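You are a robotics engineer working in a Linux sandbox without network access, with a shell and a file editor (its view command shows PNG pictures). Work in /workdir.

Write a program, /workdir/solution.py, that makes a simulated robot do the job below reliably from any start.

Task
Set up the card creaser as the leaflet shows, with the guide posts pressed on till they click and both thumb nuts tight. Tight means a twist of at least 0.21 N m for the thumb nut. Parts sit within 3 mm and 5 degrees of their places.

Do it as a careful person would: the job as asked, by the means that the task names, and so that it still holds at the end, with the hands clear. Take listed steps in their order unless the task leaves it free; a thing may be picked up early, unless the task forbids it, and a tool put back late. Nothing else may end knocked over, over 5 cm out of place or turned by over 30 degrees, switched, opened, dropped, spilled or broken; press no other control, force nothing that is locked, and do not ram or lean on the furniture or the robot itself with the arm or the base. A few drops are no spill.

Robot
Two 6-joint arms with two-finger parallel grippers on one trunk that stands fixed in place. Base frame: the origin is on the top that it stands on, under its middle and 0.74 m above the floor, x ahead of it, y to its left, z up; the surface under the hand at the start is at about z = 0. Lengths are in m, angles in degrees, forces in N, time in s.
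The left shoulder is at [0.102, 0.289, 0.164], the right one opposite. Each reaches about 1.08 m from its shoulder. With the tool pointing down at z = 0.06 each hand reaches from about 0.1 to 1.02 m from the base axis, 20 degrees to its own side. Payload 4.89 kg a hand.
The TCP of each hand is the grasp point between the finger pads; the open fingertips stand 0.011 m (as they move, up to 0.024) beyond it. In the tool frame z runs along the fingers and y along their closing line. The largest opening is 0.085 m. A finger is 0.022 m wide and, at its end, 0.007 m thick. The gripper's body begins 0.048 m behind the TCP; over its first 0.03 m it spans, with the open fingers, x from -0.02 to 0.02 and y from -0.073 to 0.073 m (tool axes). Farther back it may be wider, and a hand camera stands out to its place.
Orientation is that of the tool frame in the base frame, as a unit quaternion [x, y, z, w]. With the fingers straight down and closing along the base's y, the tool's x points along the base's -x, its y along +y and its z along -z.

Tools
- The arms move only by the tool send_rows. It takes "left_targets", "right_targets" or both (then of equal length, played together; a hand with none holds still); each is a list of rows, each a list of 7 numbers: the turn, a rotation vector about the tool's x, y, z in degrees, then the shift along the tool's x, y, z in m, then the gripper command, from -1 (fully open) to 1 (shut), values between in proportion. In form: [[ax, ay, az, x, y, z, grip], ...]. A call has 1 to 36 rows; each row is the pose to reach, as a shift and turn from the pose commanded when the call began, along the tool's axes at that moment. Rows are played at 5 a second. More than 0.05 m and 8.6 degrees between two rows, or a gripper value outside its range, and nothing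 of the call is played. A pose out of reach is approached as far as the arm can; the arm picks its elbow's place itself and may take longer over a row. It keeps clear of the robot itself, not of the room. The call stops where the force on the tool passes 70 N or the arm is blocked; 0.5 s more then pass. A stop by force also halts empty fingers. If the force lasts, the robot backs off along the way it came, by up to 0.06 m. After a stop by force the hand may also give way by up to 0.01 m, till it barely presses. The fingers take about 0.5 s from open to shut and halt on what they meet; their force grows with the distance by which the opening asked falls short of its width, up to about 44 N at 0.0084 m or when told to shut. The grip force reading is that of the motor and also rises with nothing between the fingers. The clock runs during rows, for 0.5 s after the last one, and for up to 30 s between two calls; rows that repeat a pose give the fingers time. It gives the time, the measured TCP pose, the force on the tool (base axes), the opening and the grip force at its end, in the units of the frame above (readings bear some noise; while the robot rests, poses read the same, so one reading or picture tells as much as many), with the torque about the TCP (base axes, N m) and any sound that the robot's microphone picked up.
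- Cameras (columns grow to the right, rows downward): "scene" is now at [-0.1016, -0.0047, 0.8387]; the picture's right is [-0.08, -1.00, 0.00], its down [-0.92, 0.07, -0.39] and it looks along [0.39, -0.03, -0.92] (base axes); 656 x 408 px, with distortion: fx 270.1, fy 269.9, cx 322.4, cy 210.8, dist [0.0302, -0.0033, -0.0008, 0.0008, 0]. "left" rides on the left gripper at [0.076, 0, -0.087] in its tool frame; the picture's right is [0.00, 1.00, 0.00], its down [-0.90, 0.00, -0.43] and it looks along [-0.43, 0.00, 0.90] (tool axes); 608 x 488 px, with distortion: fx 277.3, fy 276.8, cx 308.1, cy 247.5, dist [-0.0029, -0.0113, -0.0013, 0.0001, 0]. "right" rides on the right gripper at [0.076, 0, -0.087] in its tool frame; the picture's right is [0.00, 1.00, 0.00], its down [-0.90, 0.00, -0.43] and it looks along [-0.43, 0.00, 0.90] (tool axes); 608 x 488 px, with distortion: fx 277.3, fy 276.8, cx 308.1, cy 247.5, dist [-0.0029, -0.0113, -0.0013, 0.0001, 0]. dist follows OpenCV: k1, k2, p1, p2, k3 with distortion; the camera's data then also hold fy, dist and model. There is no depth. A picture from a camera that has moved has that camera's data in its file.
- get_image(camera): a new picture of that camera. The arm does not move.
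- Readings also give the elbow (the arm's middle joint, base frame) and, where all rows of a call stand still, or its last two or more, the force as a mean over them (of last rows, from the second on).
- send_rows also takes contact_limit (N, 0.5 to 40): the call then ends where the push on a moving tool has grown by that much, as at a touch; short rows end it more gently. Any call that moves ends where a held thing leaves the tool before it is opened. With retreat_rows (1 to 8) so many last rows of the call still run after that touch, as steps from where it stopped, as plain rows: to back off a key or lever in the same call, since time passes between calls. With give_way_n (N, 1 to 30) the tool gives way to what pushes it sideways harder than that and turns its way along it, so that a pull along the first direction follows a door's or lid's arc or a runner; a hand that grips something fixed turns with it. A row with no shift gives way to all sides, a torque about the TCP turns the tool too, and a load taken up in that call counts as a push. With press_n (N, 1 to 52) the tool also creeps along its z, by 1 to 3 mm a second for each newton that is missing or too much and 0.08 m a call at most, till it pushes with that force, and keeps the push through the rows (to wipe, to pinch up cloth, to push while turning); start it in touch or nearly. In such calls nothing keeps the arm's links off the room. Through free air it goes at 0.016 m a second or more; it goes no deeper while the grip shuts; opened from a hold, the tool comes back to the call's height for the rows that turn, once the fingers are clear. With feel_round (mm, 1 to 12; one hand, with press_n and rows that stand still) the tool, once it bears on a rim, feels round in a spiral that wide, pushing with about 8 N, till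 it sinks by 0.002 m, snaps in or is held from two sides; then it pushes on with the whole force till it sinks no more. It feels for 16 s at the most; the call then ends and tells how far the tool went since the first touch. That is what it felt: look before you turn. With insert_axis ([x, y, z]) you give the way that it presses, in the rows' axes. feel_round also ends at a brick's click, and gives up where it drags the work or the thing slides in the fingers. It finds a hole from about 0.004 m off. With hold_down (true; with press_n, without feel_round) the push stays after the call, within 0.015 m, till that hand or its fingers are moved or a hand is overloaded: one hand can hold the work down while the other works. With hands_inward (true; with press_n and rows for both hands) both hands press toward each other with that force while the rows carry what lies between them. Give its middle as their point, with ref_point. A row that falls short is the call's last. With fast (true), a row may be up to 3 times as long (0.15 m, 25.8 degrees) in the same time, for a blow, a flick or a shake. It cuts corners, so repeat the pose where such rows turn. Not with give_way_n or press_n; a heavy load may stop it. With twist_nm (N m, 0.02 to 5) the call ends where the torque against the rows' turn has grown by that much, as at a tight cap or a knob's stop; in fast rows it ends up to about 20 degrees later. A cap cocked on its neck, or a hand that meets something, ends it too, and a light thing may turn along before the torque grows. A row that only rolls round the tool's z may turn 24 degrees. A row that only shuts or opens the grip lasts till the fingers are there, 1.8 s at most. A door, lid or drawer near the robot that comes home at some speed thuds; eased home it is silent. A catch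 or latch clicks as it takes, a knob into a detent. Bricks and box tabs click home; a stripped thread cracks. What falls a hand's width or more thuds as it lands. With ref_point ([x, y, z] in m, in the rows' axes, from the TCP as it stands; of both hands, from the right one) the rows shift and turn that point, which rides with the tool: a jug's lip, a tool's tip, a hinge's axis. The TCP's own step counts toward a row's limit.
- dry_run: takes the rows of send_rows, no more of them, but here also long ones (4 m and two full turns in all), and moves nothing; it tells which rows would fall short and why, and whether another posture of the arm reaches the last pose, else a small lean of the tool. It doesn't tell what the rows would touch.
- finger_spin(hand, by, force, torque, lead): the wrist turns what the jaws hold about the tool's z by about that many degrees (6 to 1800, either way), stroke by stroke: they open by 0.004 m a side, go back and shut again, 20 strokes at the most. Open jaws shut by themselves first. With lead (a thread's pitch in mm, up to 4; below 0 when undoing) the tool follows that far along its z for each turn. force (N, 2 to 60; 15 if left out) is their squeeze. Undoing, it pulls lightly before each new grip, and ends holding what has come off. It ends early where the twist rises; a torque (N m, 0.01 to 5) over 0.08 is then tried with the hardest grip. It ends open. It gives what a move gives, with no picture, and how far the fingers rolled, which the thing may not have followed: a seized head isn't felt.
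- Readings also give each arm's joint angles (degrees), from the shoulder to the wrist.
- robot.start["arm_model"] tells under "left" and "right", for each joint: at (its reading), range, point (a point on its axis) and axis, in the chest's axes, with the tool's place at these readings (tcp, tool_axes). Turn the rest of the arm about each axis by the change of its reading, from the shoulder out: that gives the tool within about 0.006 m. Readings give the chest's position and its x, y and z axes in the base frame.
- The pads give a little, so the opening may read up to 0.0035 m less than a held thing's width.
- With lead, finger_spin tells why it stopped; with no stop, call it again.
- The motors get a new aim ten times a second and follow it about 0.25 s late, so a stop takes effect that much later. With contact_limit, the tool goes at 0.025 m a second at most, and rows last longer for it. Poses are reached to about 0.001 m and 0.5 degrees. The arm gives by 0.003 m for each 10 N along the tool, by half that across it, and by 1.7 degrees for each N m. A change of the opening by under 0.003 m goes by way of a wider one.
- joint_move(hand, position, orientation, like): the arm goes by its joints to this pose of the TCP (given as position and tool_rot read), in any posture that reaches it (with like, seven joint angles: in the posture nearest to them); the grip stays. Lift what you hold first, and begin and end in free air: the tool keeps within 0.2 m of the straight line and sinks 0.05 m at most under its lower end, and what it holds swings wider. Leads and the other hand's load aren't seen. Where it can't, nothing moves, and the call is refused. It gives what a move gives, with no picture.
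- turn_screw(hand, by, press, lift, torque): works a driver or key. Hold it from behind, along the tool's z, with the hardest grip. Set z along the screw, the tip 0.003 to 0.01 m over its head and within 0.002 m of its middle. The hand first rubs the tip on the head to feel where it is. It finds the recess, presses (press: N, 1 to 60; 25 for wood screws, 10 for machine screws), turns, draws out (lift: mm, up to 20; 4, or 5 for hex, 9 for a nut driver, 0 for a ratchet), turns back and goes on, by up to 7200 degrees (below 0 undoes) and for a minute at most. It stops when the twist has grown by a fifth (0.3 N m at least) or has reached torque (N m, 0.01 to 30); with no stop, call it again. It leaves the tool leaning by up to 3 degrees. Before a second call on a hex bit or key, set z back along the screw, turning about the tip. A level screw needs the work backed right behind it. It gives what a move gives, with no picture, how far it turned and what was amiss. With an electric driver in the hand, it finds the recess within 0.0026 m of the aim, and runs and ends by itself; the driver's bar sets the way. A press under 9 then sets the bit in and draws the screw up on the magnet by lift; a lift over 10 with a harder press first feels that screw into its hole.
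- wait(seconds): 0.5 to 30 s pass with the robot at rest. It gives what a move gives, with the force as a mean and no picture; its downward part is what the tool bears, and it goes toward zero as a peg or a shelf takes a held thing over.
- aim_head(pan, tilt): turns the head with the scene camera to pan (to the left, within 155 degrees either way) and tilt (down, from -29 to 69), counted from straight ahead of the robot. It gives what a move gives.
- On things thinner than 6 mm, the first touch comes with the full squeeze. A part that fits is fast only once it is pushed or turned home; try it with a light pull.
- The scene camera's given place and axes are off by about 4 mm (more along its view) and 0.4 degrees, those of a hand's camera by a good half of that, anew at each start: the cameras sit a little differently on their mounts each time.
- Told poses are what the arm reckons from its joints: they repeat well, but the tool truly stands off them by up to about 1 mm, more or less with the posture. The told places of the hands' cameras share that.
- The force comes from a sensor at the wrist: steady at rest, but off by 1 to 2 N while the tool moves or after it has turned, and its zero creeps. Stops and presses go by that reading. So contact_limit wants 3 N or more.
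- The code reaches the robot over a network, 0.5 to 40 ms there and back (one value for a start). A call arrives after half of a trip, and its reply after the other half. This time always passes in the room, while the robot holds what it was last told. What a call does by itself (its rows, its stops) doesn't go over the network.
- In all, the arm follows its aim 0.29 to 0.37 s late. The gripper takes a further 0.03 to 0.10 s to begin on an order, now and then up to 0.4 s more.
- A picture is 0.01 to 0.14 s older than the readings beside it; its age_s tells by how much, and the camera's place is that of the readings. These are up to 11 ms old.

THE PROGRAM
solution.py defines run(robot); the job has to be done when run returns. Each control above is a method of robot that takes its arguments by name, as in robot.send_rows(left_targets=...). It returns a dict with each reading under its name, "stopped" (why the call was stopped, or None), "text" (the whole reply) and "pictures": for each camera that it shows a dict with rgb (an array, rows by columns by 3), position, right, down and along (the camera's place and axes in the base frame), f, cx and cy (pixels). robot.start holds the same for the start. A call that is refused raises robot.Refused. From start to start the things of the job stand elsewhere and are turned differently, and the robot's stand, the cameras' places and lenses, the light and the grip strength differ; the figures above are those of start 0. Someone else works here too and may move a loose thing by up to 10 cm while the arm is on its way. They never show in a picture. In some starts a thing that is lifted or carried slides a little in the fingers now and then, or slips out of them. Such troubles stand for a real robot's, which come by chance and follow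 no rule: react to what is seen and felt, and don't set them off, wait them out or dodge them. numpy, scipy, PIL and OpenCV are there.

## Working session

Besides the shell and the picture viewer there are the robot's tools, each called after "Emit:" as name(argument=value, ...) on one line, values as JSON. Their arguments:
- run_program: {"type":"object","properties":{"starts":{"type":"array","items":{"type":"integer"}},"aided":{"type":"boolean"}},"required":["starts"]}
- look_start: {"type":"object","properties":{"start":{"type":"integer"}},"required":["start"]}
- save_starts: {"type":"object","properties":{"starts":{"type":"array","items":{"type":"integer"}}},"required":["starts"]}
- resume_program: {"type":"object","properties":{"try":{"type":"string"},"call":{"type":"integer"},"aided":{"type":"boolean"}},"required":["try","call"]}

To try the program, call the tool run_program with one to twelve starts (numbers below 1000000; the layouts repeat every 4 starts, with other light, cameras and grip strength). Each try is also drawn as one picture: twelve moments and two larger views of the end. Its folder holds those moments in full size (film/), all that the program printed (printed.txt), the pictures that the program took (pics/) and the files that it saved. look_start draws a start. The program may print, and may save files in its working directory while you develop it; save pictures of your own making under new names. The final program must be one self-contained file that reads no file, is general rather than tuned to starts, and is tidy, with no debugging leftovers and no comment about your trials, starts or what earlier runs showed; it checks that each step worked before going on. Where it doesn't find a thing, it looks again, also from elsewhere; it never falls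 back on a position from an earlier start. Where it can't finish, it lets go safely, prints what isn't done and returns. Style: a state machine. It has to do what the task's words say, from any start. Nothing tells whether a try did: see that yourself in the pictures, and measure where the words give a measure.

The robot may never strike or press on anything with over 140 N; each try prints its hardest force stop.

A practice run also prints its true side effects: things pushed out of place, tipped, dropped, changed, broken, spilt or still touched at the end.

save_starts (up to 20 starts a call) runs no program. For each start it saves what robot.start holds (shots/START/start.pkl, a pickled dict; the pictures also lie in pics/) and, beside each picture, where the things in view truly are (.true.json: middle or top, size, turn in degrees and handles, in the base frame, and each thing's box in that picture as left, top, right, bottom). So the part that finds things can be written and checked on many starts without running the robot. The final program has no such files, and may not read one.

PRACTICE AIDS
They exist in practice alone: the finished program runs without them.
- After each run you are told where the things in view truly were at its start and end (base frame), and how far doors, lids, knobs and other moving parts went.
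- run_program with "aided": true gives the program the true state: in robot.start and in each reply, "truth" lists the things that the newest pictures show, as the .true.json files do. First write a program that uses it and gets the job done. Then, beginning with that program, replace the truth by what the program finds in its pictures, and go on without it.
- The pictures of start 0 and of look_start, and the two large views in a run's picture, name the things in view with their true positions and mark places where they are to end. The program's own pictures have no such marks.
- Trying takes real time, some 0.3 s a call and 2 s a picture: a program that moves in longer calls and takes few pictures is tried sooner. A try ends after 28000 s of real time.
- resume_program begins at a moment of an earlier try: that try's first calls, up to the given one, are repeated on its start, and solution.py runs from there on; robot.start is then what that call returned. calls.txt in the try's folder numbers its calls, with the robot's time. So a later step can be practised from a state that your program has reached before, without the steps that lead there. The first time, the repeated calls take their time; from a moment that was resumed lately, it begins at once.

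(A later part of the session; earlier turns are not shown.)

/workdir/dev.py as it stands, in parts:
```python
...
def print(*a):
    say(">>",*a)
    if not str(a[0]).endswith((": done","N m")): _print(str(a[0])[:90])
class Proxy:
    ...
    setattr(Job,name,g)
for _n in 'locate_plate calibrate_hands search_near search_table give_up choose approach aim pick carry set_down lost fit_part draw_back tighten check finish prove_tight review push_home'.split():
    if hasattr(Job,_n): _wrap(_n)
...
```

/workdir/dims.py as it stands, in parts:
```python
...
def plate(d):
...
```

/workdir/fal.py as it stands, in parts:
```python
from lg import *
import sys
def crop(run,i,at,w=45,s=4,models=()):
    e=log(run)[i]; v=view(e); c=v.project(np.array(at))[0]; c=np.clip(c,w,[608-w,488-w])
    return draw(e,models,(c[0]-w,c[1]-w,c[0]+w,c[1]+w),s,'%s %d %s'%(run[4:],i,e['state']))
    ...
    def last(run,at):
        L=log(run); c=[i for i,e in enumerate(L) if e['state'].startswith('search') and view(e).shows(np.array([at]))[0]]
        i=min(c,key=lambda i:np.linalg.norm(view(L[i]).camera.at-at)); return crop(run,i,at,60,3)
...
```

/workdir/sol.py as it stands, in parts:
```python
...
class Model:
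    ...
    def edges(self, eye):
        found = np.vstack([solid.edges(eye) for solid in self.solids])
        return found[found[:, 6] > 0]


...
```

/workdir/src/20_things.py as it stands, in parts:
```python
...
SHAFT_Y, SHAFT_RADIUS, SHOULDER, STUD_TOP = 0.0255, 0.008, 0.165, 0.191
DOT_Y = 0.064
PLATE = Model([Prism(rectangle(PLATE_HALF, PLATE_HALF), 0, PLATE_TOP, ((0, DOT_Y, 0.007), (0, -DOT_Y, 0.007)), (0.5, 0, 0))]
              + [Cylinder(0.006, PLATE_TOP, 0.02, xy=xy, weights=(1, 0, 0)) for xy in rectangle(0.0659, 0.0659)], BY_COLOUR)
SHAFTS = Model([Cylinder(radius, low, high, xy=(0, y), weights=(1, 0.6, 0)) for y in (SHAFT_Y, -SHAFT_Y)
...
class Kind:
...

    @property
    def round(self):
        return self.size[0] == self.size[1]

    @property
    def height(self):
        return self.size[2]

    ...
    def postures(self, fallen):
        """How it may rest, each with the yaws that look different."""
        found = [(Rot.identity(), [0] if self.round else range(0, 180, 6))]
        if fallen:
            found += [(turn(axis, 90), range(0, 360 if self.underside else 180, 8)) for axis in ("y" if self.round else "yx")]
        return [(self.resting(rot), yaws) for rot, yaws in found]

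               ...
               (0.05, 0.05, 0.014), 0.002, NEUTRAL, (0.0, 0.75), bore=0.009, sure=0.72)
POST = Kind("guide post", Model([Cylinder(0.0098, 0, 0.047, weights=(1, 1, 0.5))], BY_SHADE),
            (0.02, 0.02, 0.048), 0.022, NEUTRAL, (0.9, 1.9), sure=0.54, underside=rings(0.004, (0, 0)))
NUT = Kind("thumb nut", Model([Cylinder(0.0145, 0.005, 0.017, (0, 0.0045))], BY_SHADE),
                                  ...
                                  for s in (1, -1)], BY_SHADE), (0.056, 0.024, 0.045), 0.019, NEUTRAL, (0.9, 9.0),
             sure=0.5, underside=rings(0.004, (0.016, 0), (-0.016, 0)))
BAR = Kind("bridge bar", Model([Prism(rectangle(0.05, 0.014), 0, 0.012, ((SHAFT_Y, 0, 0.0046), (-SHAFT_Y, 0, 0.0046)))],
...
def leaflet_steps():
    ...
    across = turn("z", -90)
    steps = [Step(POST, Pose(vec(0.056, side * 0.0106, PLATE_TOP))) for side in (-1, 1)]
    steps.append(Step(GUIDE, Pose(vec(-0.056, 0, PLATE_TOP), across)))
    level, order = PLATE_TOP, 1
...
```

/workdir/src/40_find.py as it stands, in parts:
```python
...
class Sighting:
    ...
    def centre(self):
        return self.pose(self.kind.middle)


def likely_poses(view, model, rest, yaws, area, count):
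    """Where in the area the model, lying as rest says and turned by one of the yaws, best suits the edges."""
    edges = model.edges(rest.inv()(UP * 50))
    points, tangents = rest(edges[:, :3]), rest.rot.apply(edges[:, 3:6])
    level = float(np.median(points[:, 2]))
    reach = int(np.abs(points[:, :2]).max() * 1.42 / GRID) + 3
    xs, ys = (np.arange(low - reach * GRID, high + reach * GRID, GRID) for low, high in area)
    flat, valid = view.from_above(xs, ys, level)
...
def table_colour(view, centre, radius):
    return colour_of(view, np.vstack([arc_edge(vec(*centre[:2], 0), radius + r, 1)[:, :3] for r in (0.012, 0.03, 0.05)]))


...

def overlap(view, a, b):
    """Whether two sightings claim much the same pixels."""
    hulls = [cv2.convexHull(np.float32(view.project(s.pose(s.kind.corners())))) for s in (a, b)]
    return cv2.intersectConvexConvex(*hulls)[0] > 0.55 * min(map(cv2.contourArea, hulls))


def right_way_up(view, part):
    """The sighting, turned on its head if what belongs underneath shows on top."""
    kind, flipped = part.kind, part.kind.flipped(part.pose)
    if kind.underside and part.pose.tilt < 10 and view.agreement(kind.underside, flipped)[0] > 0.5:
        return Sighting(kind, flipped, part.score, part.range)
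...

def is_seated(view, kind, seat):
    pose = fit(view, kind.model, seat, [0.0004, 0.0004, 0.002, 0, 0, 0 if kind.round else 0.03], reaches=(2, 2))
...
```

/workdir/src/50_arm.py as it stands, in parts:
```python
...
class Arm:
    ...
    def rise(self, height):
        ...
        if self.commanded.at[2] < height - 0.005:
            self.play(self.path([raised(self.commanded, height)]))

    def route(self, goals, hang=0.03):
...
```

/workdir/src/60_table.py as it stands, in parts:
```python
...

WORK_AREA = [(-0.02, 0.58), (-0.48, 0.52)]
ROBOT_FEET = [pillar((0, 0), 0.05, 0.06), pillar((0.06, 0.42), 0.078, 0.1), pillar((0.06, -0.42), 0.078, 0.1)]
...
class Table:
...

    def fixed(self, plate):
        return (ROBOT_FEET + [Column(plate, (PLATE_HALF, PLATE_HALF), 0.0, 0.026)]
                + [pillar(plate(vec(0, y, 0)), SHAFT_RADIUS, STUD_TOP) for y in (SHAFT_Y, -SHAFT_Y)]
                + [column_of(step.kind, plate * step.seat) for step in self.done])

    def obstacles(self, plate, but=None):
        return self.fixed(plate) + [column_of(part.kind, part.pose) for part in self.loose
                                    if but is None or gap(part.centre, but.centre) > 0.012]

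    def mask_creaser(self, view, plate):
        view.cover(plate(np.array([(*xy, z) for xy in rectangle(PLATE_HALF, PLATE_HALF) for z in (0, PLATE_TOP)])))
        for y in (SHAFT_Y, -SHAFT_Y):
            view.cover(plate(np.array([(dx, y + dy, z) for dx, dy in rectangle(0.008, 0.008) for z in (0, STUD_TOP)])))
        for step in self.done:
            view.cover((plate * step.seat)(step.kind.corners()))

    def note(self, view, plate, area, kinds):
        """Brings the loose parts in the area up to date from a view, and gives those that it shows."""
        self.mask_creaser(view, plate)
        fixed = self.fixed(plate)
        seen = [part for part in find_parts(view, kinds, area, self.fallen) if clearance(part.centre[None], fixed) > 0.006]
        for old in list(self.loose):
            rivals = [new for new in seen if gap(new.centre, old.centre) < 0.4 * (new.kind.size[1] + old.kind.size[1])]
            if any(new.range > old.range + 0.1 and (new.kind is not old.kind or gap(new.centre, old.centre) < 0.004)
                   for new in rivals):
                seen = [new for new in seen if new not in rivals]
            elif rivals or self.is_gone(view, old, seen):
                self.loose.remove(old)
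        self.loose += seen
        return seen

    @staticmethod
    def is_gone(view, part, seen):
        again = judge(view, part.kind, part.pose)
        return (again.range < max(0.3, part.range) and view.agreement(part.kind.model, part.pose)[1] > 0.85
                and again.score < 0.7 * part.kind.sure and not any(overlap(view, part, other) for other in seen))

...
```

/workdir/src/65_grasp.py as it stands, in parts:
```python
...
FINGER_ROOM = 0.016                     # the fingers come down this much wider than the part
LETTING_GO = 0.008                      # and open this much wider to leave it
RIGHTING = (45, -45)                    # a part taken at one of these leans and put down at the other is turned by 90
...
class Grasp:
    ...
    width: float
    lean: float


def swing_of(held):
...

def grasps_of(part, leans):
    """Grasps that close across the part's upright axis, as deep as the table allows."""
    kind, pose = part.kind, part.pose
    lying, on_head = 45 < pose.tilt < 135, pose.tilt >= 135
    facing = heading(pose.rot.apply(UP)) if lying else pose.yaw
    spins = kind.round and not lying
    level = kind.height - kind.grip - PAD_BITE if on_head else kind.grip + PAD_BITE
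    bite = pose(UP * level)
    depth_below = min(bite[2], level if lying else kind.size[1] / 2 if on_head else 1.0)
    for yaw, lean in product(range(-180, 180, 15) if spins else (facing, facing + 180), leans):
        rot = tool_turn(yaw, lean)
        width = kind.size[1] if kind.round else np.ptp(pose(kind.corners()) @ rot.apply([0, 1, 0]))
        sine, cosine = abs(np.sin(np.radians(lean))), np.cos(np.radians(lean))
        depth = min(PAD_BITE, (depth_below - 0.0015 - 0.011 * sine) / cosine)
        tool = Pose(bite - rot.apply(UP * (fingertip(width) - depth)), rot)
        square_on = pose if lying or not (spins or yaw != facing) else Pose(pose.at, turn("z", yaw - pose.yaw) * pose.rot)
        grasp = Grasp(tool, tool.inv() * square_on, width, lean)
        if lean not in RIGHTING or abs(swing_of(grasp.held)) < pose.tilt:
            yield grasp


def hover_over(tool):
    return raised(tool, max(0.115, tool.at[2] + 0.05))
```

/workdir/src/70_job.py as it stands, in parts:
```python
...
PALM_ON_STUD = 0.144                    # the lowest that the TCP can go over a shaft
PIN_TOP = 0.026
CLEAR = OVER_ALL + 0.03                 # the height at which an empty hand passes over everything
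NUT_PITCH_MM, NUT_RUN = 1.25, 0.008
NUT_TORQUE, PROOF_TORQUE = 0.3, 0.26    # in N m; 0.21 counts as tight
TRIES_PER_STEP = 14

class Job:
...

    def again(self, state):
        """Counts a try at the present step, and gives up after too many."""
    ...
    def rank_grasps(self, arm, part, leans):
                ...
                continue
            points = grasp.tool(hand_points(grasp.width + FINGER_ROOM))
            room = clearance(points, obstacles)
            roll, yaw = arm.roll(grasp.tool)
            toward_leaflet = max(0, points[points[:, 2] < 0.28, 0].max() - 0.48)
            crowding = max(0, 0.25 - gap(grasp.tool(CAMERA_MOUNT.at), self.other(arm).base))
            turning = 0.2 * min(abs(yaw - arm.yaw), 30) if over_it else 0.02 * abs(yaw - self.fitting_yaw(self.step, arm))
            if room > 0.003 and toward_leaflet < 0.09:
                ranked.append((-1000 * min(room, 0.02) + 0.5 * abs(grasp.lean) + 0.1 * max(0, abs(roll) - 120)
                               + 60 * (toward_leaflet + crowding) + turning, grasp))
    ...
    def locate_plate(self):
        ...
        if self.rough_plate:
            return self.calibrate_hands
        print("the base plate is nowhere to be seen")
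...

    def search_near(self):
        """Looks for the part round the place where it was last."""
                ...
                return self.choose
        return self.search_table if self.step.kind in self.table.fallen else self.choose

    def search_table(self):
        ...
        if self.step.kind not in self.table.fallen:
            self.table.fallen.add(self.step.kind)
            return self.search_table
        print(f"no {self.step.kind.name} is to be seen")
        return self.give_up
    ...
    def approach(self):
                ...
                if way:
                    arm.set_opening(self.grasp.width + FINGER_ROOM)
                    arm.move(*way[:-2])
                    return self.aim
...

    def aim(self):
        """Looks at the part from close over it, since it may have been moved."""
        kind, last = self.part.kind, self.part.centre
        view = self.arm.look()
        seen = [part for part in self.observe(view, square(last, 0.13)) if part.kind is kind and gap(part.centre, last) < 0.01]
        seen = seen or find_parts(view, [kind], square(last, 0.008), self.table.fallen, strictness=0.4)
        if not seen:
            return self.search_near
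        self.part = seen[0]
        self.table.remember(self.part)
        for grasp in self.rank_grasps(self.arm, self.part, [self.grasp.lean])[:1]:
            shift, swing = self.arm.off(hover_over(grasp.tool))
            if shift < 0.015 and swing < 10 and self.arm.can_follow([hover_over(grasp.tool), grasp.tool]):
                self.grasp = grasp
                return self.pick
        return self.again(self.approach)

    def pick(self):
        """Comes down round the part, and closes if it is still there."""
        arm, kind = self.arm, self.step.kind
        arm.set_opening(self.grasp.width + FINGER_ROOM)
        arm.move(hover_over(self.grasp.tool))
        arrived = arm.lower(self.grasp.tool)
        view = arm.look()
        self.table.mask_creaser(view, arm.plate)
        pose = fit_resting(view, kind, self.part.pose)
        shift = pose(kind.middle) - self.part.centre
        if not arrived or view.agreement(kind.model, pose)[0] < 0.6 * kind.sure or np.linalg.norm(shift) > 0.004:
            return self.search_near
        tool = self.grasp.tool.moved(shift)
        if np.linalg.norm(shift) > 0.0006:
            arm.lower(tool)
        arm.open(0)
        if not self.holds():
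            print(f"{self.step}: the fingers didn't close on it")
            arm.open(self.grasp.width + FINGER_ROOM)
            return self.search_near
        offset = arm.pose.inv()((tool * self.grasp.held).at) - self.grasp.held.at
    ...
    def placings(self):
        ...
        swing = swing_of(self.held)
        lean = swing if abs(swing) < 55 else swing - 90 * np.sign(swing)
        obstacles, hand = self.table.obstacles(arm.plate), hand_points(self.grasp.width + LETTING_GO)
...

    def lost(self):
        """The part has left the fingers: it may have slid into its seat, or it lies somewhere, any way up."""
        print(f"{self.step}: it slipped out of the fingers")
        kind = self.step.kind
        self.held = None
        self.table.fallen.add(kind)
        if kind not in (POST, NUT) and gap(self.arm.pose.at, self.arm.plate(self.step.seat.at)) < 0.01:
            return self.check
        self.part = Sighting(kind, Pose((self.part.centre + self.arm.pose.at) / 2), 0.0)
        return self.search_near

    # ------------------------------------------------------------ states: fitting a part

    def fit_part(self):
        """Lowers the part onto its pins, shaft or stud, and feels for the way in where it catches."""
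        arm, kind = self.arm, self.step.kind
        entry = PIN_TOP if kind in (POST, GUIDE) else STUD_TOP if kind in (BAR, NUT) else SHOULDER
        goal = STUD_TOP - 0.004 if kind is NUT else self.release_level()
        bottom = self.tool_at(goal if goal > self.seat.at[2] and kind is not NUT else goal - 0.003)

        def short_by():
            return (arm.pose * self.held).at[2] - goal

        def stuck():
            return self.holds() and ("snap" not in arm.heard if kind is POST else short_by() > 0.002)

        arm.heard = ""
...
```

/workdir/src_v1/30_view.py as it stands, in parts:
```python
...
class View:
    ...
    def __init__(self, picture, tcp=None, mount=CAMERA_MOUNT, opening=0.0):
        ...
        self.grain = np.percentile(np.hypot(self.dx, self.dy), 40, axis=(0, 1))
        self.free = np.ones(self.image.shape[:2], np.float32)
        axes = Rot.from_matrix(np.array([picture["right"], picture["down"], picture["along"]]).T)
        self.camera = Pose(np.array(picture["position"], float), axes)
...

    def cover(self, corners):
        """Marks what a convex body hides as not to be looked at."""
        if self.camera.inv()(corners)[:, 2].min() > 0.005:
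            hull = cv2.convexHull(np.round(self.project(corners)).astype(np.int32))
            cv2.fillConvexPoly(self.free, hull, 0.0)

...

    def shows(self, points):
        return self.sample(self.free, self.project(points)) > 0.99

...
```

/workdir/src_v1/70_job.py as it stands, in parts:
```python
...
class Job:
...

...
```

View /workdir/v/a.png

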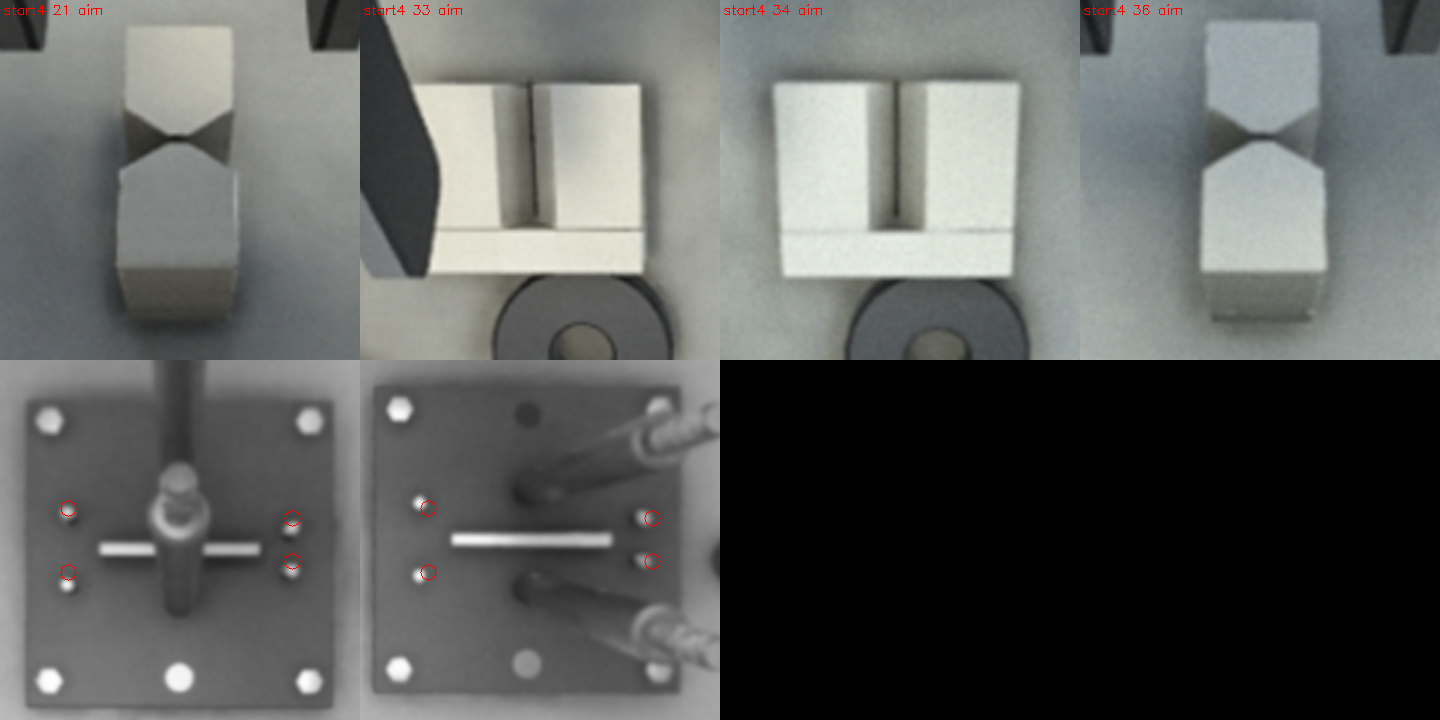

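```bash
cd /workdir && cp -r src src_v2 && python3 - <<'E'
from ed import *
sub('src/20_things.py',
 ('DOT_Y = 0.064\n','DOT_Y, PIN_TOP = 0.064, 0.026\nSCREWS = rectangle(0.0659, 0.0659)\nPOST_PINS, GUIDE_PINS = [(0.056, -0.0106), (0.056, 0.0106)], [(-0.056, -0.018), (-0.056, 0.018)]\n'),
 ('for xy in rectangle(0.0659, 0.0659)]','for xy in SCREWS]'),
 ('''        found = [(Rot.identity(), [0] if self.round else range(0, 180, 6))]
        if fallen:
            found += [(turn(axis, 90), range(0, 360 if self.underside else 180, 8)) for axis in ("y" if self.round else "yx")]
''','''        ends = (0, 180) if fallen and self.underside else (0,)
        found = [(turn("x", end), [0] if self.round else range(0, 180, 6)) for end in ends]
        if fallen:
            found += [(turn(axis, 90), range(0, 180 * len(ends), 8)) for axis in ("y" if self.round else "yx")]
'''),
 ('rings(0.004, (0.016, 0), (-0.016, 0))','rings(0.0035, (0.018, 0), (-0.018, 0))'),
 ('[Step(POST, Pose(vec(0.056, side * 0.0106, PLATE_TOP))) for side in (-1, 1)]','[Step(POST, Pose(vec(*pin, PLATE_TOP))) for pin in POST_PINS]'),
 ('Pose(vec(-0.056, 0, PLATE_TOP), across)','Pose(vec(*np.mean(GUIDE_PINS, axis=0), PLATE_TOP), across)'))
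sub('src/30_view.py',
 ('''        self.free = np.ones(self.image.shape[:2], np.float32)
''','''        self.free = np.ones(self.image.shape[:2], np.float32)       # where edges may be looked for
        self.bare = self.free.copy()                                # where the table's colour may be read
'''),
 ('''    def cover(self, corners):
        """Marks what a convex body hides as not to be looked at."""''','''    def cover(self, corners, mask=None):
        """Marks what a convex body hides as not to be looked at."""'''),
 ('cv2.fillConvexPoly(self.free, hull, 0.0)','cv2.fillConvexPoly(self.free if mask is None else mask, hull, 0.0)'),
 ('''    def shows(self, points):
        return self.sample(self.free, self.project(points)) > 0.99

''',''))
sub('src/40_find.py',
 ('''    return colour_of(view, np.vstack([arc_edge(vec(*centre[:2], 0), radius + r, 1)[:, :3] for r in (0.012, 0.03, 0.05)]))
''','''    for margins in ((0.012, 0.03, 0.05), (0.08, 0.11)):
        points = np.vstack([arc_edge(vec(*centre[:2], 0), radius + margin, 1)[:, :3] for margin in margins])
        bare = view.sample(view.bare, view.project(points)) > 0.99
        if bare.mean() > 0.3:
            break
    return colour_of(view, points[bare] if bare.any() else points)
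'''),
 ('''        return self.pose(self.kind.middle)
''','''        return self.pose(self.kind.middle)

    @property
    def axis(self):
        return self.pose.rot.apply(UP)

    @property
    def sure(self):
        return self.kind.sure if self.pose.tilt < 10 else min(self.kind.sure, 0.66)
'''))
between('src/40_find.py','def right_way_up','def is_seated','''def right_way_up(view, part, earlier):
    """Tells a part's ends apart by the one toward the camera; where that doesn't show, as it was seen earlier."""
    def facing(pose):
        eye = pose.inv()(view.camera.at)
        return -eye[2] / np.linalg.norm(eye)

    kind = part.kind
    toward, away = sorted((part.pose, kind.flipped(part.pose)), key=facing, reverse=True)
    if kind.underside and facing(toward) > 0.4:
        mark = fit(view, kind.underside, fit_resting(view, kind, toward), [0.002, 0.002, 0.0005, 0, 0, 0], reaches=(4, 3, 2))
        pose = toward if view.agreement(kind.underside, mark)[0] > 0.5 else away
    elif any(old.kind is kind and gap(old.centre, part.centre) < 0.02 and old.axis @ part.axis < -0.7 for old in earlier):
        pose = kind.flipped(part.pose)
    else:
        return part
    return Sighting(kind, fit_resting(view, kind, pose), part.score, part.range)


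def is_borne(pose, kind, level, plate, fallen):
    """Whether there is something under a part at that level; one that fell may lean on the plate's edge."""
    inside = PLATE_HALF - np.abs(plate.inv()(pose(kind.middle))[:2]).max()
    return inside > -0.005 if level else inside < (0.005 if fallen else -0.006)


def find_parts(view, kinds, area, plate, fallen, strictness=1.0):
    """The parts of these kinds in the area; fallen kinds may lie any way, and on the plate too."""
    found = []
    for kind in kinds:
        for (rest, yaws), level in product(kind.postures(kind in fallen), (0, PLATE_TOP) if kind in fallen else (0,)):
            poses = [pose for pose in likely_poses(view, kind.model, rest.moved(UP * level), yaws, area, 40)
                     if is_borne(pose, kind, level, plate, kind in fallen) and has_colour(view, kind, pose)]
            found += [judge(view, kind, pose) for pose in poses[:10]]
    kept = []
    for sighting in sorted((s for s in found if s.score >= strictness * s.sure), key=lambda s: -s.score):
        if not any(overlap(view, sighting, other) for other in kept):
            kept.append(sighting)
    return kept


''')
between('src/60_table.py','    def fixed(','    def obstacles','''    def fixed(self, plate):
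        stubs = [(xy, 0.007, 0.02) for xy in SCREWS] + [(xy, 0.004, PIN_TOP) for xy in POST_PINS + GUIDE_PINS]
        shafts = [((0, y), SHAFT_RADIUS, STUD_TOP) for y in (SHAFT_Y, -SHAFT_Y)]
        return (ROBOT_FEET + [Column(plate, (PLATE_HALF, PLATE_HALF), 0.0, PLATE_TOP)]
                + [pillar(plate(vec(*xy, 0)), radius, top) for xy, radius, top in stubs + shafts]
                + [column_of(step.kind, plate * step.seat) for step in self.done])

''')
between('src/60_table.py','    def mask_creaser','        for old in list(self.loose)','''    def mask_creaser(self, view, plate):
        def block(xy, half, low, high):
            return plate(np.array([(*np.add(xy, corner), z) for corner in rectangle(half, half) for z in (low, high)]))

        view.cover(block((0, 0), PLATE_HALF, 0, PLATE_TOP), view.bare)
        for xy in SCREWS:
            view.cover(block(xy, 0.006, PLATE_TOP, 0.02))
        for y in (SHAFT_Y, -SHAFT_Y):
            view.cover(block((0, y), SHAFT_RADIUS, PLATE_TOP, STUD_TOP))
        for step in self.done:
            view.cover((plate * step.seat)(step.kind.corners()))

    def find(self, view, plate, area, kinds, strictness=1.0):
        """The loose parts in the area that the view shows."""
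        self.mask_creaser(view, plate)
        fixed = self.fixed(plate)
        return [right_way_up(view, part, self.loose) if part.kind in self.fallen else part
                for part in find_parts(view, kinds, area, plate, self.fallen, strictness)
                if clearance(part.centre[None], fixed) > 0.003]

    def note(self, view, plate, area, kinds):
        """Brings the loose parts in the area up to date from a view, and gives those that it shows."""
        seen = self.find(view, plate, area, kinds)
''')
sub('src/60_table.py',('again.score < 0.7 * part.kind.sure','again.score < 0.7 * part.sure'))
between('src/65_grasp.py','def grasps_of','def hover_over','''def grasps_of(part, leans):
    """Grasps that close across the part's upright axis, as deep as what it rests on allows."""
    kind, pose = part.kind, part.pose
    lying, on_head = 45 < pose.tilt < 135, pose.tilt >= 135
    facing = heading(part.axis) if lying else pose.yaw
    spins = kind.round and not lying
    levels = [kind.height - kind.grip - PAD_BITE if on_head else kind.grip + PAD_BITE]
    if lying and kind.height > 0.03:
        levels = [share * kind.height for share in (0.55, 0.25, 0.8)]
    for yaw, lean, level in product(range(-180, 180, 15) if spins else (facing, facing + 180), leans, levels):
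        rot, bite = tool_turn(yaw, lean), pose(UP * level)
        width = kind.size[1] if kind.round else np.ptp(pose(kind.corners()) @ rot.apply([0, 1, 0]))
        now = bite[2] - pose(kind.corners())[:, 2].min()
        later = now if lean not in RIGHTING else level if lying else kind.size[1] / 2
        sine, cosine = abs(np.sin(np.radians(lean))), np.cos(np.radians(lean))
        aside = np.clip(0.7 * (later - now), -0.004, 0.004)         # toward the pad's lower corner
        depth = min(PAD_BITE, (min(now + aside * sine, later - aside * sine) - 0.0015 - 0.011 * sine) / cosine)
        tool = Pose(bite - rot.apply([aside * np.sign(lean), 0, fingertip(width) - depth]), rot)
        square_on = pose if lying or not (spins or yaw != facing) else Pose(pose.at, turn("z", yaw - pose.yaw) * pose.rot)
        grasp = Grasp(tool, tool.inv() * square_on, width, lean, width + FINGER_ROOM)
        if grasp.opening < FULL_OPENING and (lean not in RIGHTING or abs(swing_of(grasp.held)) < pose.tilt):
            yield grasp


''')
sub('src/65_grasp.py',('    lean: float\n','    lean: float\n    opening: float                      # with which the fingers come down\n'),
 ('and open this much wider to leave it','and this much wider to leave it, or where there is little room'))
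sub('src/50_arm.py',
 ('''            self.play(self.path([raised(self.commanded, height)]))
''','''            stopped = self.play(self.path([raised(self.commanded, height)]))["stopped"]
            if stopped and "force" in stopped:
                raise Trouble(f"the {self.name} hand is caught")
'''))
sub('src/70_job.py',
 ('PIN_TOP = 0.026\n',''),('TRIES_PER_STEP = 14','TRIES_PER_STEP = 24'),
 ('''            room = clearance(points, obstacles)
''','''            room = clearance(points, obstacles)
            if room < 0.003:
                grasp.opening = grasp.width + LETTING_GO
                if room < -0.003 or clearance(grasp.tool(hand_points(grasp.opening)), obstacles) < 0.001:
                    continue
'''),
 ('points = grasp.tool(hand_points(grasp.width + FINGER_ROOM))','points = grasp.tool(hand_points(grasp.opening))'),
 ('if room > 0.003 and toward_leaflet < 0.09:','if toward_leaflet < 0.09:'),
 ('+ 0.5 * abs(grasp.lean) +','+ 0.5 * abs(grasp.lean) - 0.1 * grasp.lean +'),
 ('''                    arm.set_opening(self.grasp.width + FINGER_ROOM)
                    arm.move(*way[:-2])''','''                    arm.set_opening(self.grasp.opening)
                    arm.move(*way[:-2])'''))
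between('src/70_job.py','    def aim(self)','        tool = self.grasp.tool.moved(shift)','''    def aim(self):
        """Looks at the part from close over it, since it may have been moved."""
        last, view = self.part, self.arm.look()
        leeway = 0.01 if last.pose.tilt < 10 else 0.02
        seen = [part for part in self.observe(view, square(last.centre, 0.13))
                if part.kind is last.kind and gap(part.centre, last.centre) < leeway]
        self.table.remember(last)
        seen = seen or self.table.find(view, self.arm.plate, square(last.centre, 0.8 * leeway), [last.kind], 0.4)
        if not seen:
            return self.search_near
        self.table.forget(last)
        self.part = seen[0]
        self.table.remember(self.part)
        for grasp in self.rank_grasps(self.arm, self.part, [self.grasp.lean])[:3] if self.part.axis @ last.axis > 0.7 else ():
            shift, swing = self.arm.off(hover_over(grasp.tool))
            if shift < 1.5 * leeway and swing < 10 and self.arm.can_follow([hover_over(grasp.tool), grasp.tool]):
                self.grasp = grasp
                return self.pick
        return self.again(self.approach)

    def pick(self):
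        """Comes down round the part, and closes if it is still there."""
        arm, kind = self.arm, self.step.kind
        arm.set_opening(self.grasp.opening)
        arm.move(hover_over(self.grasp.tool))
        arrived = arm.lower(self.grasp.tool)
        view = arm.look()
        pose = fit_resting(view, kind, self.part.pose)
        shift = pose(kind.middle) - self.part.centre
        upright = self.part.pose.tilt < 10
        there = view.agreement(kind.model, pose)[0] > (0.6 if upright else 0.35) * kind.sure
        if not (arrived and there and np.linalg.norm(shift) < (0.004 if upright else 0.008)):
            return self.search_near
''')
sub('src/70_job.py',
 ('''            arm.open(self.grasp.width + FINGER_ROOM)
            return self.search_near''','''            arm.open(self.grasp.opening)
            return self.search_near'''),
 ('lean = swing if abs(swing) < 55 else swing - 90 * np.sign(swing)','lean = min((swing, swing - 90 * np.sign(swing), wrap(swing - 180)), key=lambda lean: abs(lean) > 55)'),
 ('''        entry = PIN_TOP if kind in (POST, GUIDE) else STUD_TOP if kind in (BAR, NUT) else SHOULDER
''','''        entry = self.entry
'''),
 ('''    def again(self, state):''','''    @property
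    def entry(self):
        """The level at which the part meets its pins, shaft or stud."""
        return PIN_TOP if self.step.kind in (POST, GUIDE) else STUD_TOP if self.step.kind in (BAR, NUT) else SHOULDER

    def again(self, state):'''))
between('src/70_job.py','    def lost(self)','    # ------------------------------------------------------------ states: fitting','''    def lost(self):
        """The part has left the fingers: it may have dropped toward its seat, or it lies somewhere, any way up."""
        print(f"{self.step}: it slipped out of the fingers")
        self.let_go()
        self.table.fallen.add(self.step.kind)
        if gap(self.arm.pose.at, self.arm.plate(self.step.seat.at)) < 0.006:
            self.part = Sighting(self.step.kind, self.seat, 0.0)
            return self.feel_for_it
        self.part = Sighting(self.step.kind, Pose((self.part.centre + self.arm.pose.at) / 2), 0.0)
        return self.search_near

    def feel_for_it(self):
        """Feels whether a part that dropped over its seat is caught where it goes on, and takes it again if so."""
        arm, kind = self.arm, self.step.kind
        level = self.entry - 0.003 * (kind in (POST, NUT))
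        caught = self.seat.moved(UP * (level - self.seat.at[2])) * self.grasp.held.inv()
        if kind in (POST, NUT) or arm.pose.at[2] > caught.at[2] - 0.003:
            arm.lower(caught)
            arm.open(0)
            if self.holds():
                self.held = self.grasp.held
                return self.again(self.carry)
            self.let_go()
        return self.search_near if kind in (POST, NUT) else self.check

''')
sub('src/70_job.py',('''        self.table.fallen.add(self.step.kind)
        return self.again(self.search_near)''','''        self.table.fallen.add(self.step.kind)
        self.part = Sighting(self.step.kind, seat, 0.0)
        return self.again(self.search_near)'''))
s=open('dev.py').read().replace("review push_home","feel_for_it"); open('dev.py','w').write(s)
sub('fal.py',("view(e).shows(np.array([at]))[0]","shows(view(e),at)"),("import sys\n","import sys\ndef shows(v,at): return v.sample(v.free,v.project(np.array([at])))[0]>0.99\n"))
E
./build.sh dev.py; cat > det3.py <<'E'
# detection on logged pictures against the truth
from lg import *
import sys, time, collections, lg
K={k.name:k for k in KINDS}; C=collections.Counter()
for run in sys.argv[2:]:
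    L=log(run); steps=leaflet_steps(); fall=set()
    for i,e in enumerate(L):
        if 'tcp' not in e or not e.get('truth') or e['state'] not in ('aim','search_near','search_table','calibrate_hands'): continue
        P=PP(e['plate'] or next(x['plate'] for x in L if x['cam']==e['cam'] and x.get('plate')))
        v=View(pic(e),e['tcp'],PP(next(x['mount'] for x in L if x['cam']==e['cam'] and x.get('plate'))),e['opening'])
        T=Table(); T.done=steps[:e['ndone']]; kinds=list({s.kind for s in steps[e['ndone']:]})
        odd=[t for t in e['truth'] if t['name'] in K and t['tilt']>8 and not (t['tilt']>170 and not K[t['name']].underside)]
        if sys.argv[1]=='odd':
            if not odd or e['state']=='calibrate_hands': continue
            T.fallen={K[t['name']] for t in odd}
        area=WORK_AREA if e['state']=='calibrate_hands' else square(e['tcp'],0.13 if e['state']=='aim' else 0.25)
        t0=time.time(); S=T.find(v,P,area,kinds); dt=time.time()-t0
        for s in S:
            m=[t for t in e['truth'] if t['name']==s.kind.name and gap(t['centre'],s.centre)<0.008]
            if not m: print(run,i,'FALSE',s.kind.name,s.centre,round(s.pose.tilt),'%.2f'%s.score); C['false']+=1
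            elif m[0] in odd: print(run,i,e['state'],s.kind.name,'err',np.round((s.centre-m[0]['centre'])*1000),'tilt',round(s.pose.tilt),m[0]['tilt'],'head %.0f %.2f'%(heading(s.axis),s.score),'%.1fs'%dt)
            else: C['ok']+=1
        for t in odd:
            if gap(t['centre'],e['tcp'])<0.12 and not any(gap(t['centre'],s.centre)<0.008 for s in S): print(run,i,e['state'],'MISSED',t['name'])
    lg._c.clear()
print(C)
E
time python3 det3.py odd 017_start0 017_start1 017_start2 017_start4 017_start5 2>&1 | cut -c1-150 | head -90
```

```text
017_start0 12 search_near guide post err [0. 0. 0.] tilt 90 90 head 151 0.87 2.7s
017_start0 12 FALSE guide post [ 0.5807 -0.1343  0.01  ] 90 0.60
017_start0 13 aim guide post err [-3.  2.  0.] tilt 90 90 head 151 0.67 1.2s
017_start0 15 aim guide post err [-0. -1.  0.] tilt 90 90 head 106 0.89 1.2s
017_start0 16 aim MISSED guide post
017_start0 18 aim MISSED guide post
017_start0 19 search_near guide post err [ 1. -0.  0.] tilt 180 180 head -90 0.91 2.7s
017_start0 19 FALSE guide post [ 0.5627 -0.244   0.01  ] 90 0.63
017_start0 19 FALSE guide post [ 0.5839 -0.2628  0.01  ] 90 0.54
017_start0 20 aim guide post err [ 1. -1.  0.] tilt 180 180 head -90 0.77 1.1s
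017_start0 21 aim guide post err [ 0. -4.  0.] tilt 0 180 head 90 0.63 1.1s
017_start0 24 aim MISSED guide post
017_start0 25 search_near guide post err [ 1. -0.  0.] tilt 180 180 head -90 0.93 2.7s
017_start0 26 aim guide post err [ 1. -0.  0.] tilt 180 180 head -90 0.77 1.2s
017_start0 27 aim guide post err [1. 0. 0.] tilt 180 180 head -90 0.61 1.0s
017_start0 31 aim guide post err [0. 0. 0.] tilt 180 180 head -90 0.81 1.1s
017_start1 24 search_near red spacer err [0. 1. 0.] tilt 90 90 head 172 0.77 1.2s
017_start1 35 search_table MISSED red spacer
017_start1 36 search_table red spacer err [-0. -0.  0.] tilt 90 90 head 168 0.70 1.2s
017_start2 16 search_near guide post err [-1.  1.  0.] tilt 90 90 head -169 0.80 2.7s
017_start2 17 search_table guide post err [-2.  2.  0.] tilt 90 90 head -169 0.92 2.9s
017_start2 17 FALSE guide post [0.6142 0.0493 0.024 ] 0 0.64
017_start2 17 FALSE guide post [0.566  0.0566 0.01  ] 90 0.57
017_start2 18 search_table guide post err [-1.  2.  0.] tilt 90 90 head 11 0.92 2.8s
017_start2 18 FALSE guide post [0.5699 0.0559 0.01  ] 90 0.58
017_start4 31 FALSE card guide [ 0.5736 -0.229   0.028 ] 90 0.53
017_start4 32 search_table card guide err [-1.  0.  0.] tilt 90 90 head -27 0.67 5.0s
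017_start4 32 FALSE card guide [ 0.0981 -0.1619  0.012 ] 90 0.60
017_start4 33 aim card guide err [1. 1. 0.] tilt 90 90 head -28 0.71 1.9s
017_start4 33 FALSE card guide [ 0.0999 -0.1609  0.012 ] 90 0.54
017_start4 34 aim card guide err [0. 0. 0.] tilt 90 90 head -28 0.78 1.8s
017_start4 95 search_near thumb nut err [-1. -0. -0.] tilt 180 180 head -90 0.96 1.1s
017_start4 96 aim thumb nut err [ 0.  1. -0.] tilt 180 180 head -90 0.63 0.5s
017_start4 98 search_near thumb nut err [-1.  1. -0.] tilt 180 180 head -90 0.98 1.2s
017_start4 99 aim thumb nut err [-0.  1. -0.] tilt 180 180 head -90 0.89 0.4s
017_start5 50 search_near MISSED blue spacer
017_start5 51 search_near MISSED blue spacer
017_start5 53 search_table blue spacer err [-1. -5. -7.] tilt 90 104 head 88 0.75 1.5s
017_start5 55 search_table blue spacer err [ 3. -3. -7.] tilt 90 104 head 81 0.87 1.4s
017_start5 56 search_table blue spacer err [-1. -5. -7.] tilt 90 104 head 88 0.75 1.5s
017_start5 58 search_table blue spacer err [ 2. -3. -7.] tilt 90 104 head 81 0.86 1.5s
017_start5 59 search_table blue spacer err [-1. -5. -7.] tilt 90 104 head 88 0.76 1.5s
017_start5 61 search_table blue spacer err [ 2. -4. -7.] tilt 90 104 head 81 0.87 1.5s
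017_start5 62 search_table blue spacer err [-1. -5. -7.] tilt 90 104 head 88 0.76 1.6s
017_start5 64 search_table blue spacer err [ 2. -5. -7.] tilt 90 104 head 81 0.86 1.5s
017_start5 65 search_table blue spacer err [-1. -5. -7.] tilt 90 104 head 88 0.73 1.5s
017_start5 67 search_table blue spacer err [ 2. -3. -7.] tilt 90 104 head 81 0.89 1.5s
Counter({'ok': 210, 'false': 9})
real	2m7.566s
user	2m42.384s
sys	0m0.953s
```

```bash
cd /workdir && python3 - <<'E'
from ed import *
sub('src/20_things.py',('Cylinder(0.0098, 0, 0.047, weights=(1, 1, 0.5))','Cylinder(0.0098, 0, 0.047, (0.004, 0), weights=(1, 1, 0.5))'),
 ('NEUTRAL, (0.9, 1.9), sure=0.54','NEUTRAL, (0.8, 1.9), bore=0.003, sure=0.54'))
between('src/40_find.py','def overlap','def right_way_up','''def overlap(view, a, b):
    """Whether two sightings claim much the same pixels, or some of the same table."""
    def shared(outline):
        hulls = [cv2.convexHull(np.float32(outline(part.pose(part.kind.corners())))) for part in (a, b)]
        return cv2.intersectConvexConvex(*hulls)[0] / min(map(cv2.contourArea, hulls))

    return shared(view.project) > 0.55 or shared(lambda corners: 1000 * corners[:, :2]) > 0.15


''')
sub('src/60_table.py',('[(-0.02, 0.58), (-0.48, 0.52)]','[(-0.05, 0.55), (-0.5, 0.55)]'),
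 ('if clearance(part.centre[None], fixed) > 0.003]','if within(part.centre, WORK_AREA) and clearance(part.centre[None], fixed) > 0.003]'))
sub('det3.py',("for s in S): print(run,i,e['state'],'MISSED',t['name'])","for s in S): print(run,i,e['state'],'MISSED',t['name'],[(np.round((s.centre-t['centre'])*1000),round(s.pose.tilt),round(s.score,2)) for s in T.find(v,P,square(t['centre'],0.008),[K[t['name']]],0.4)])"))
E
./build.sh dev.py; python3 det3.py odd 017_start0 017_start4 2>&1 | cut -c1-150 | head -40; python3 det3.py all 016_start2{1,2,5} 016_start3{1,2,4} | tail -30
```

```text
017_start0 12 search_near guide post err [0. 0. 0.] tilt 90 90 head 151 0.89 2.3s
017_start0 13 aim guide post err [-0. -1. 14.] tilt 0 90 head 0 0.60 0.9s
017_start0 15 aim guide post err [-0. -1.  0.] tilt 90 90 head 106 0.91 0.9s
017_start0 16 aim MISSED guide post [(array([-2.,  6.,  0.]), 90, 0.66)]
017_start0 18 aim MISSED guide post [(array([ 1., -0.,  0.]), 180, 0.53)]
017_start0 19 search_near guide post err [ 1. -1.  0.] tilt 180 180 head -90 0.93 2.5s
017_start0 20 aim guide post err [ 0. -2.  0.] tilt 180 180 head -90 0.78 0.9s
017_start0 21 aim guide post err [ 1. -1.  0.] tilt 180 180 head -90 0.77 1.0s
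017_start0 24 aim guide post err [ 0. -0.  0.] tilt 180 180 head -90 0.79 1.0s
017_start0 25 search_near guide post err [ 1. -0.  0.] tilt 180 180 head -90 0.94 2.3s
017_start0 26 aim guide post err [ 0. -1.  0.] tilt 180 180 head -90 0.81 1.1s
017_start0 27 aim guide post err [ 0. -1.  0.] tilt 180 180 head -90 0.78 1.1s
017_start0 31 aim guide post err [-0. -1.  0.] tilt 180 180 head -90 0.83 1.2s
017_start4 32 search_table card guide err [-1.  0.  0.] tilt 90 90 head -27 0.67 4.7s
017_start4 33 aim card guide err [1. 1. 0.] tilt 90 90 head -28 0.71 1.8s
017_start4 34 aim card guide err [0. 0. 0.] tilt 90 90 head -28 0.78 2.0s
017_start4 95 search_near thumb nut err [-1. -0. -0.] tilt 180 180 head -90 0.96 1.1s
017_start4 96 aim thumb nut err [ 0.  1. -0.] tilt 180 180 head -90 0.63 0.4s
017_start4 98 search_near thumb nut err [-1.  1. -0.] tilt 180 180 head -90 0.98 1.0s
017_start4 99 aim thumb nut err [-0.  1. -0.] tilt 180 180 head -90 0.89 0.4s
Counter({'ok': 94})
016_start22 5 FALSE guide post [ 0.0506 -0.0404  0.024 ] 0 0.57
016_start32 0 FALSE ridged wheel [0.1189 0.2319 0.007 ] 0 0.69
016_start32 3 FALSE ridged wheel [0.1213 0.2342 0.007 ] 0 0.70
016_start32 7 FALSE ridged wheel [0.1187 0.2313 0.007 ] 0 0.62
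016_start34 2 FALSE guide post [ 0.0512 -0.0363  0.024 ] 0 0.63
016_start34 5 FALSE guide post [ 0.0501 -0.0367  0.024 ] 0 0.64
Counter({'ok': 889, 'false': 6})
```

```bash
cd /workdir && grep "map guide post" runs/016_start34/log.txt runs/016_start22/log.txt | cut -c1-120 | sort -u; cat > t3.py <<'E'
from fal import *
ims=[]
for run,i in (('016_start34',2),('016_start34',5),('016_start22',5)):
    ims.append(crop(run,i,(0.05,-0.037,0.024),60,3,[(POST.model,Pose(vec(0.0505,-0.037,0)),(0,0,255))]))
sheet(ims,3)
E
python3 t3.py
```

```text
runs/016_start22/log.txt:    map guide post [ 0.0507 -0.0355  0.024 ] 0 0 0.58 0.42
runs/016_start22/log.txt:    map guide post [ 0.2943 -0.2373  0.024 ] 0 0 0.75 0.44
runs/016_start22/log.txt:    map guide post [ 0.2951 -0.2376  0.024 ] 0 0 0.79 0.43
runs/016_start22/log.txt:    map guide post [0.2013 0.2244 0.024 ] 0 0 0.57 0.39
runs/016_start22/log.txt:    map guide post [0.2017 0.2238 0.024 ] 0 0 0.67 0.35
runs/016_start34/log.txt:    map guide post [ 0.0512 -0.0363  0.024 ] 0 0 0.63 0.41
runs/016_start34/log.txt:    map guide post [ 0.2945 -0.2365  0.024 ] 0 0 0.64 0.35
runs/016_start34/log.txt:    map guide post [ 0.2947 -0.2371  0.024 ] 0 0 0.84 0.43
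runs/016_start34/log.txt:    map guide post [0.2019 0.224  0.024 ] 0 0 0.71 0.38
runs/016_start34/log.txt:    map guide post [0.202  0.2237 0.024 ] 0 0 0.70 0.34
```

View /workdir/v/a.png

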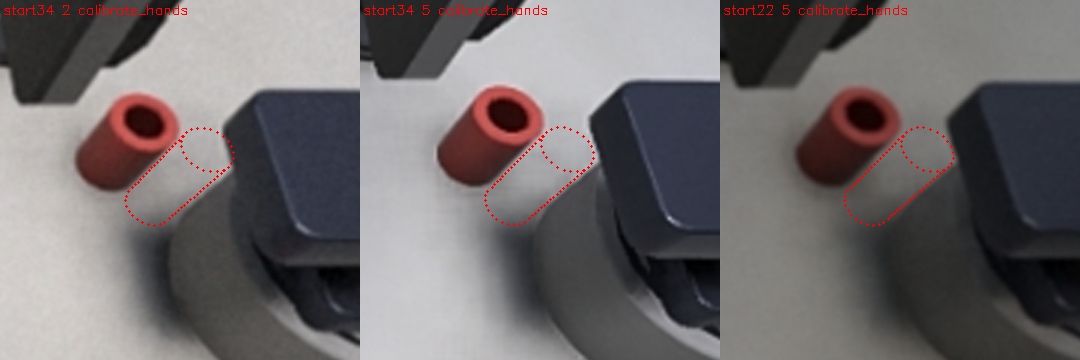

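```bash
cd /workdir && python3 - <<'E'
from ed import *
sub('src/40_find.py',
 ('def find_parts(view, kinds, area, plate, fallen, strictness=1.0):','def find_parts(view, kinds, area, plate, fallen):'),
 ('"""The parts of these kinds in the area; fallen kinds may lie any way, and on the plate too."""','"""All guesses at parts of these kinds in the area; fallen kinds may lie any way, and on the plate too."""'),
 ('''    kept = []
    for sighting in sorted((s for s in found if s.score >= strictness * s.sure), key=lambda s: -s.score):
        if not any(overlap(view, sighting, other) for other in kept):
            kept.append(sighting)
    return kept
''','''    return found
'''),
 ('''def right_way_up(''','''def is_same(a, b):
    """Whether two sightings put the same kind at much the same place and in the same posture, but for its ends."""
    return a.kind is b.kind and gap(a.centre, b.centre) < 0.012 and abs(a.axis @ b.axis) > 0.9


def right_way_up('''),
 ('any(old.kind is kind and gap(old.centre, part.centre) < 0.02 and old.axis @ part.axis < -0.7 for old in earlier)','any(is_same(old, part) and old.axis @ part.axis < 0 for old in earlier)'))
between('src/60_table.py','    def find(self','    def note(','''    def find(self, view, plate, area, kinds, strictness=1.0):
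        """The loose parts in the area that the view shows. Of two readings of a thing, the likelier one counts."""
        def likelihood(part):
            return part.score + 0.15 * any(is_same(part, old) for old in self.loose)

        self.mask_creaser(view, plate)
        fixed, kept = self.fixed(plate), []
        for part in sorted(find_parts(view, kinds, area, plate, self.fallen), key=likelihood, reverse=True):
            if (part.score >= strictness * part.sure and within(part.centre, WORK_AREA)
                    and clearance(part.centre[None], fixed) > 0.003 and clearance(part.centre[None], ROBOT_FEET) > 0.02
                    and not any(overlap(view, part, other) for other in kept)):
                kept.append(part)
        return [right_way_up(view, part, self.loose) if part.kind in self.fallen else part for part in kept]

''')
E
cat > hook_drop.py <<'E'


def HOOK(j):
    seed=int(abs(j.arms[0].pose.at[0]*1e4+j.arms[1].pose.at[1]*1e4)+j.robot.start['pictures']['scene']['rgb'][:20,:20].sum())
    rng=np.random.default_rng(seed+SEED); w=np.array([3,3,3,2,2,.5,.5,2,2,.5,.5,1,1,1,2,2]); want={}
    for n in rng.choice(16,NDROP,replace=False,p=w/w.sum()): want[int(n)]='carry' if rng.random()<0.55 else 'fit_part'
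    say('DROP at',want)
    play=Arm.play
    def p(self,poses,**o):
        n=len(j.table.done)
        if want.get(n)==CUR['state'] and len(poses)>(6 if CUR['state']=='carry' else 3):
            del want[n]; k=int(rng.integers(1,len(poses)-1)); play(self,poses[:k],**o); g=self.grip
            self.set_opening(self.opening+0.006); play(self,[self.commanded]*2); self.grip=g; play(self,[self.commanded]*3)
            say('>> DROPPED',j.step,self.pose.at); raise Trouble('test drop')
        return play(self,poses,**o)
    Arm.play=p
SEED,NDROP=1,4
E
sed -i 's/if not str(a\[0\]).endswith((": done","N m"))/if not str(a[0]).endswith((": done","N m","test drop"))/' dev.py
./build.sh dev.py hook_drop.py; python3 -c "import solution"; python3 fake.py | head -14
```

```text
guide post 90 3 lean 0 swing 90 w 0.020 low 0.0040 -> [ 0.42 -0.11  0.01] tilt 90 low 0.0040 0.1
blue spacer 90 3 lean 0 swing 90 w 0.028 low 0.0080 -> [ 0.42  -0.11   0.014] tilt 90 low 0.0080 0.1
card guide 90 3 lean 0 swing 90 w 0.024 low 0.0220 -> [ 0.42  -0.11   0.028] tilt 90 low 0.0220 0.1
thumb nut 90 1 lean 0 swing 90 w 0.030 low 0.0090 -> [ 0.42  -0.11   0.015] tilt 90 low 0.0090 0.1
guide post 90 6 lean 45 swing -45 w 0.020 low 0.0015 -> [ 0.42  -0.11   0.024] tilt 0 low 0.0123 0.1
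blue spacer 90 6 lean 45 swing -45 w 0.028 low 0.0048 -> [ 0.42  -0.11   0.034] tilt 0 low 0.0226 0.1
card guide 90 6 lean 45 swing -45 w 0.056 low 0.0015 -> [ 0.42   -0.11    0.0225] tilt 0 low 0.0015 0.1
thumb nut 90 2 lean 45 swing -45 w 0.030 low 0.0016 -> [ 0.42   -0.11    0.0085] tilt 0 low 0.0015 0.1
guide post 180 25 lean 45 swing -135 w 0.020 low 0.0138 -> [ 0.42 -0.11  0.01] tilt 90 low 0.0015 0.1
blue spacer 180 25 lean 45 swing -135 w 0.028 low 0.0392 -> [ 0.42  -0.11   0.014] tilt 90 low 0.0048 0.1
card guide 180 1 lean 45 swing -135 w 0.024 low 0.0102 -> [ 0.42  -0.11   0.028] tilt 90 low 0.0188 0.1
thumb nut 180 23 lean 45 swing -135 w 0.030 low 0.0015 -> [ 0.42  -0.11   0.015] tilt 90 low 0.0016 0.1
guide post on the black side right [ 0.343  -0.232   0.0454] [79.5, -100.5, 78.0] 79 0.014 True
guide post on the amber side right [0.199  0.246  0.0454] [-79.5, 100.5, -78.0] -80 0.014 True
```

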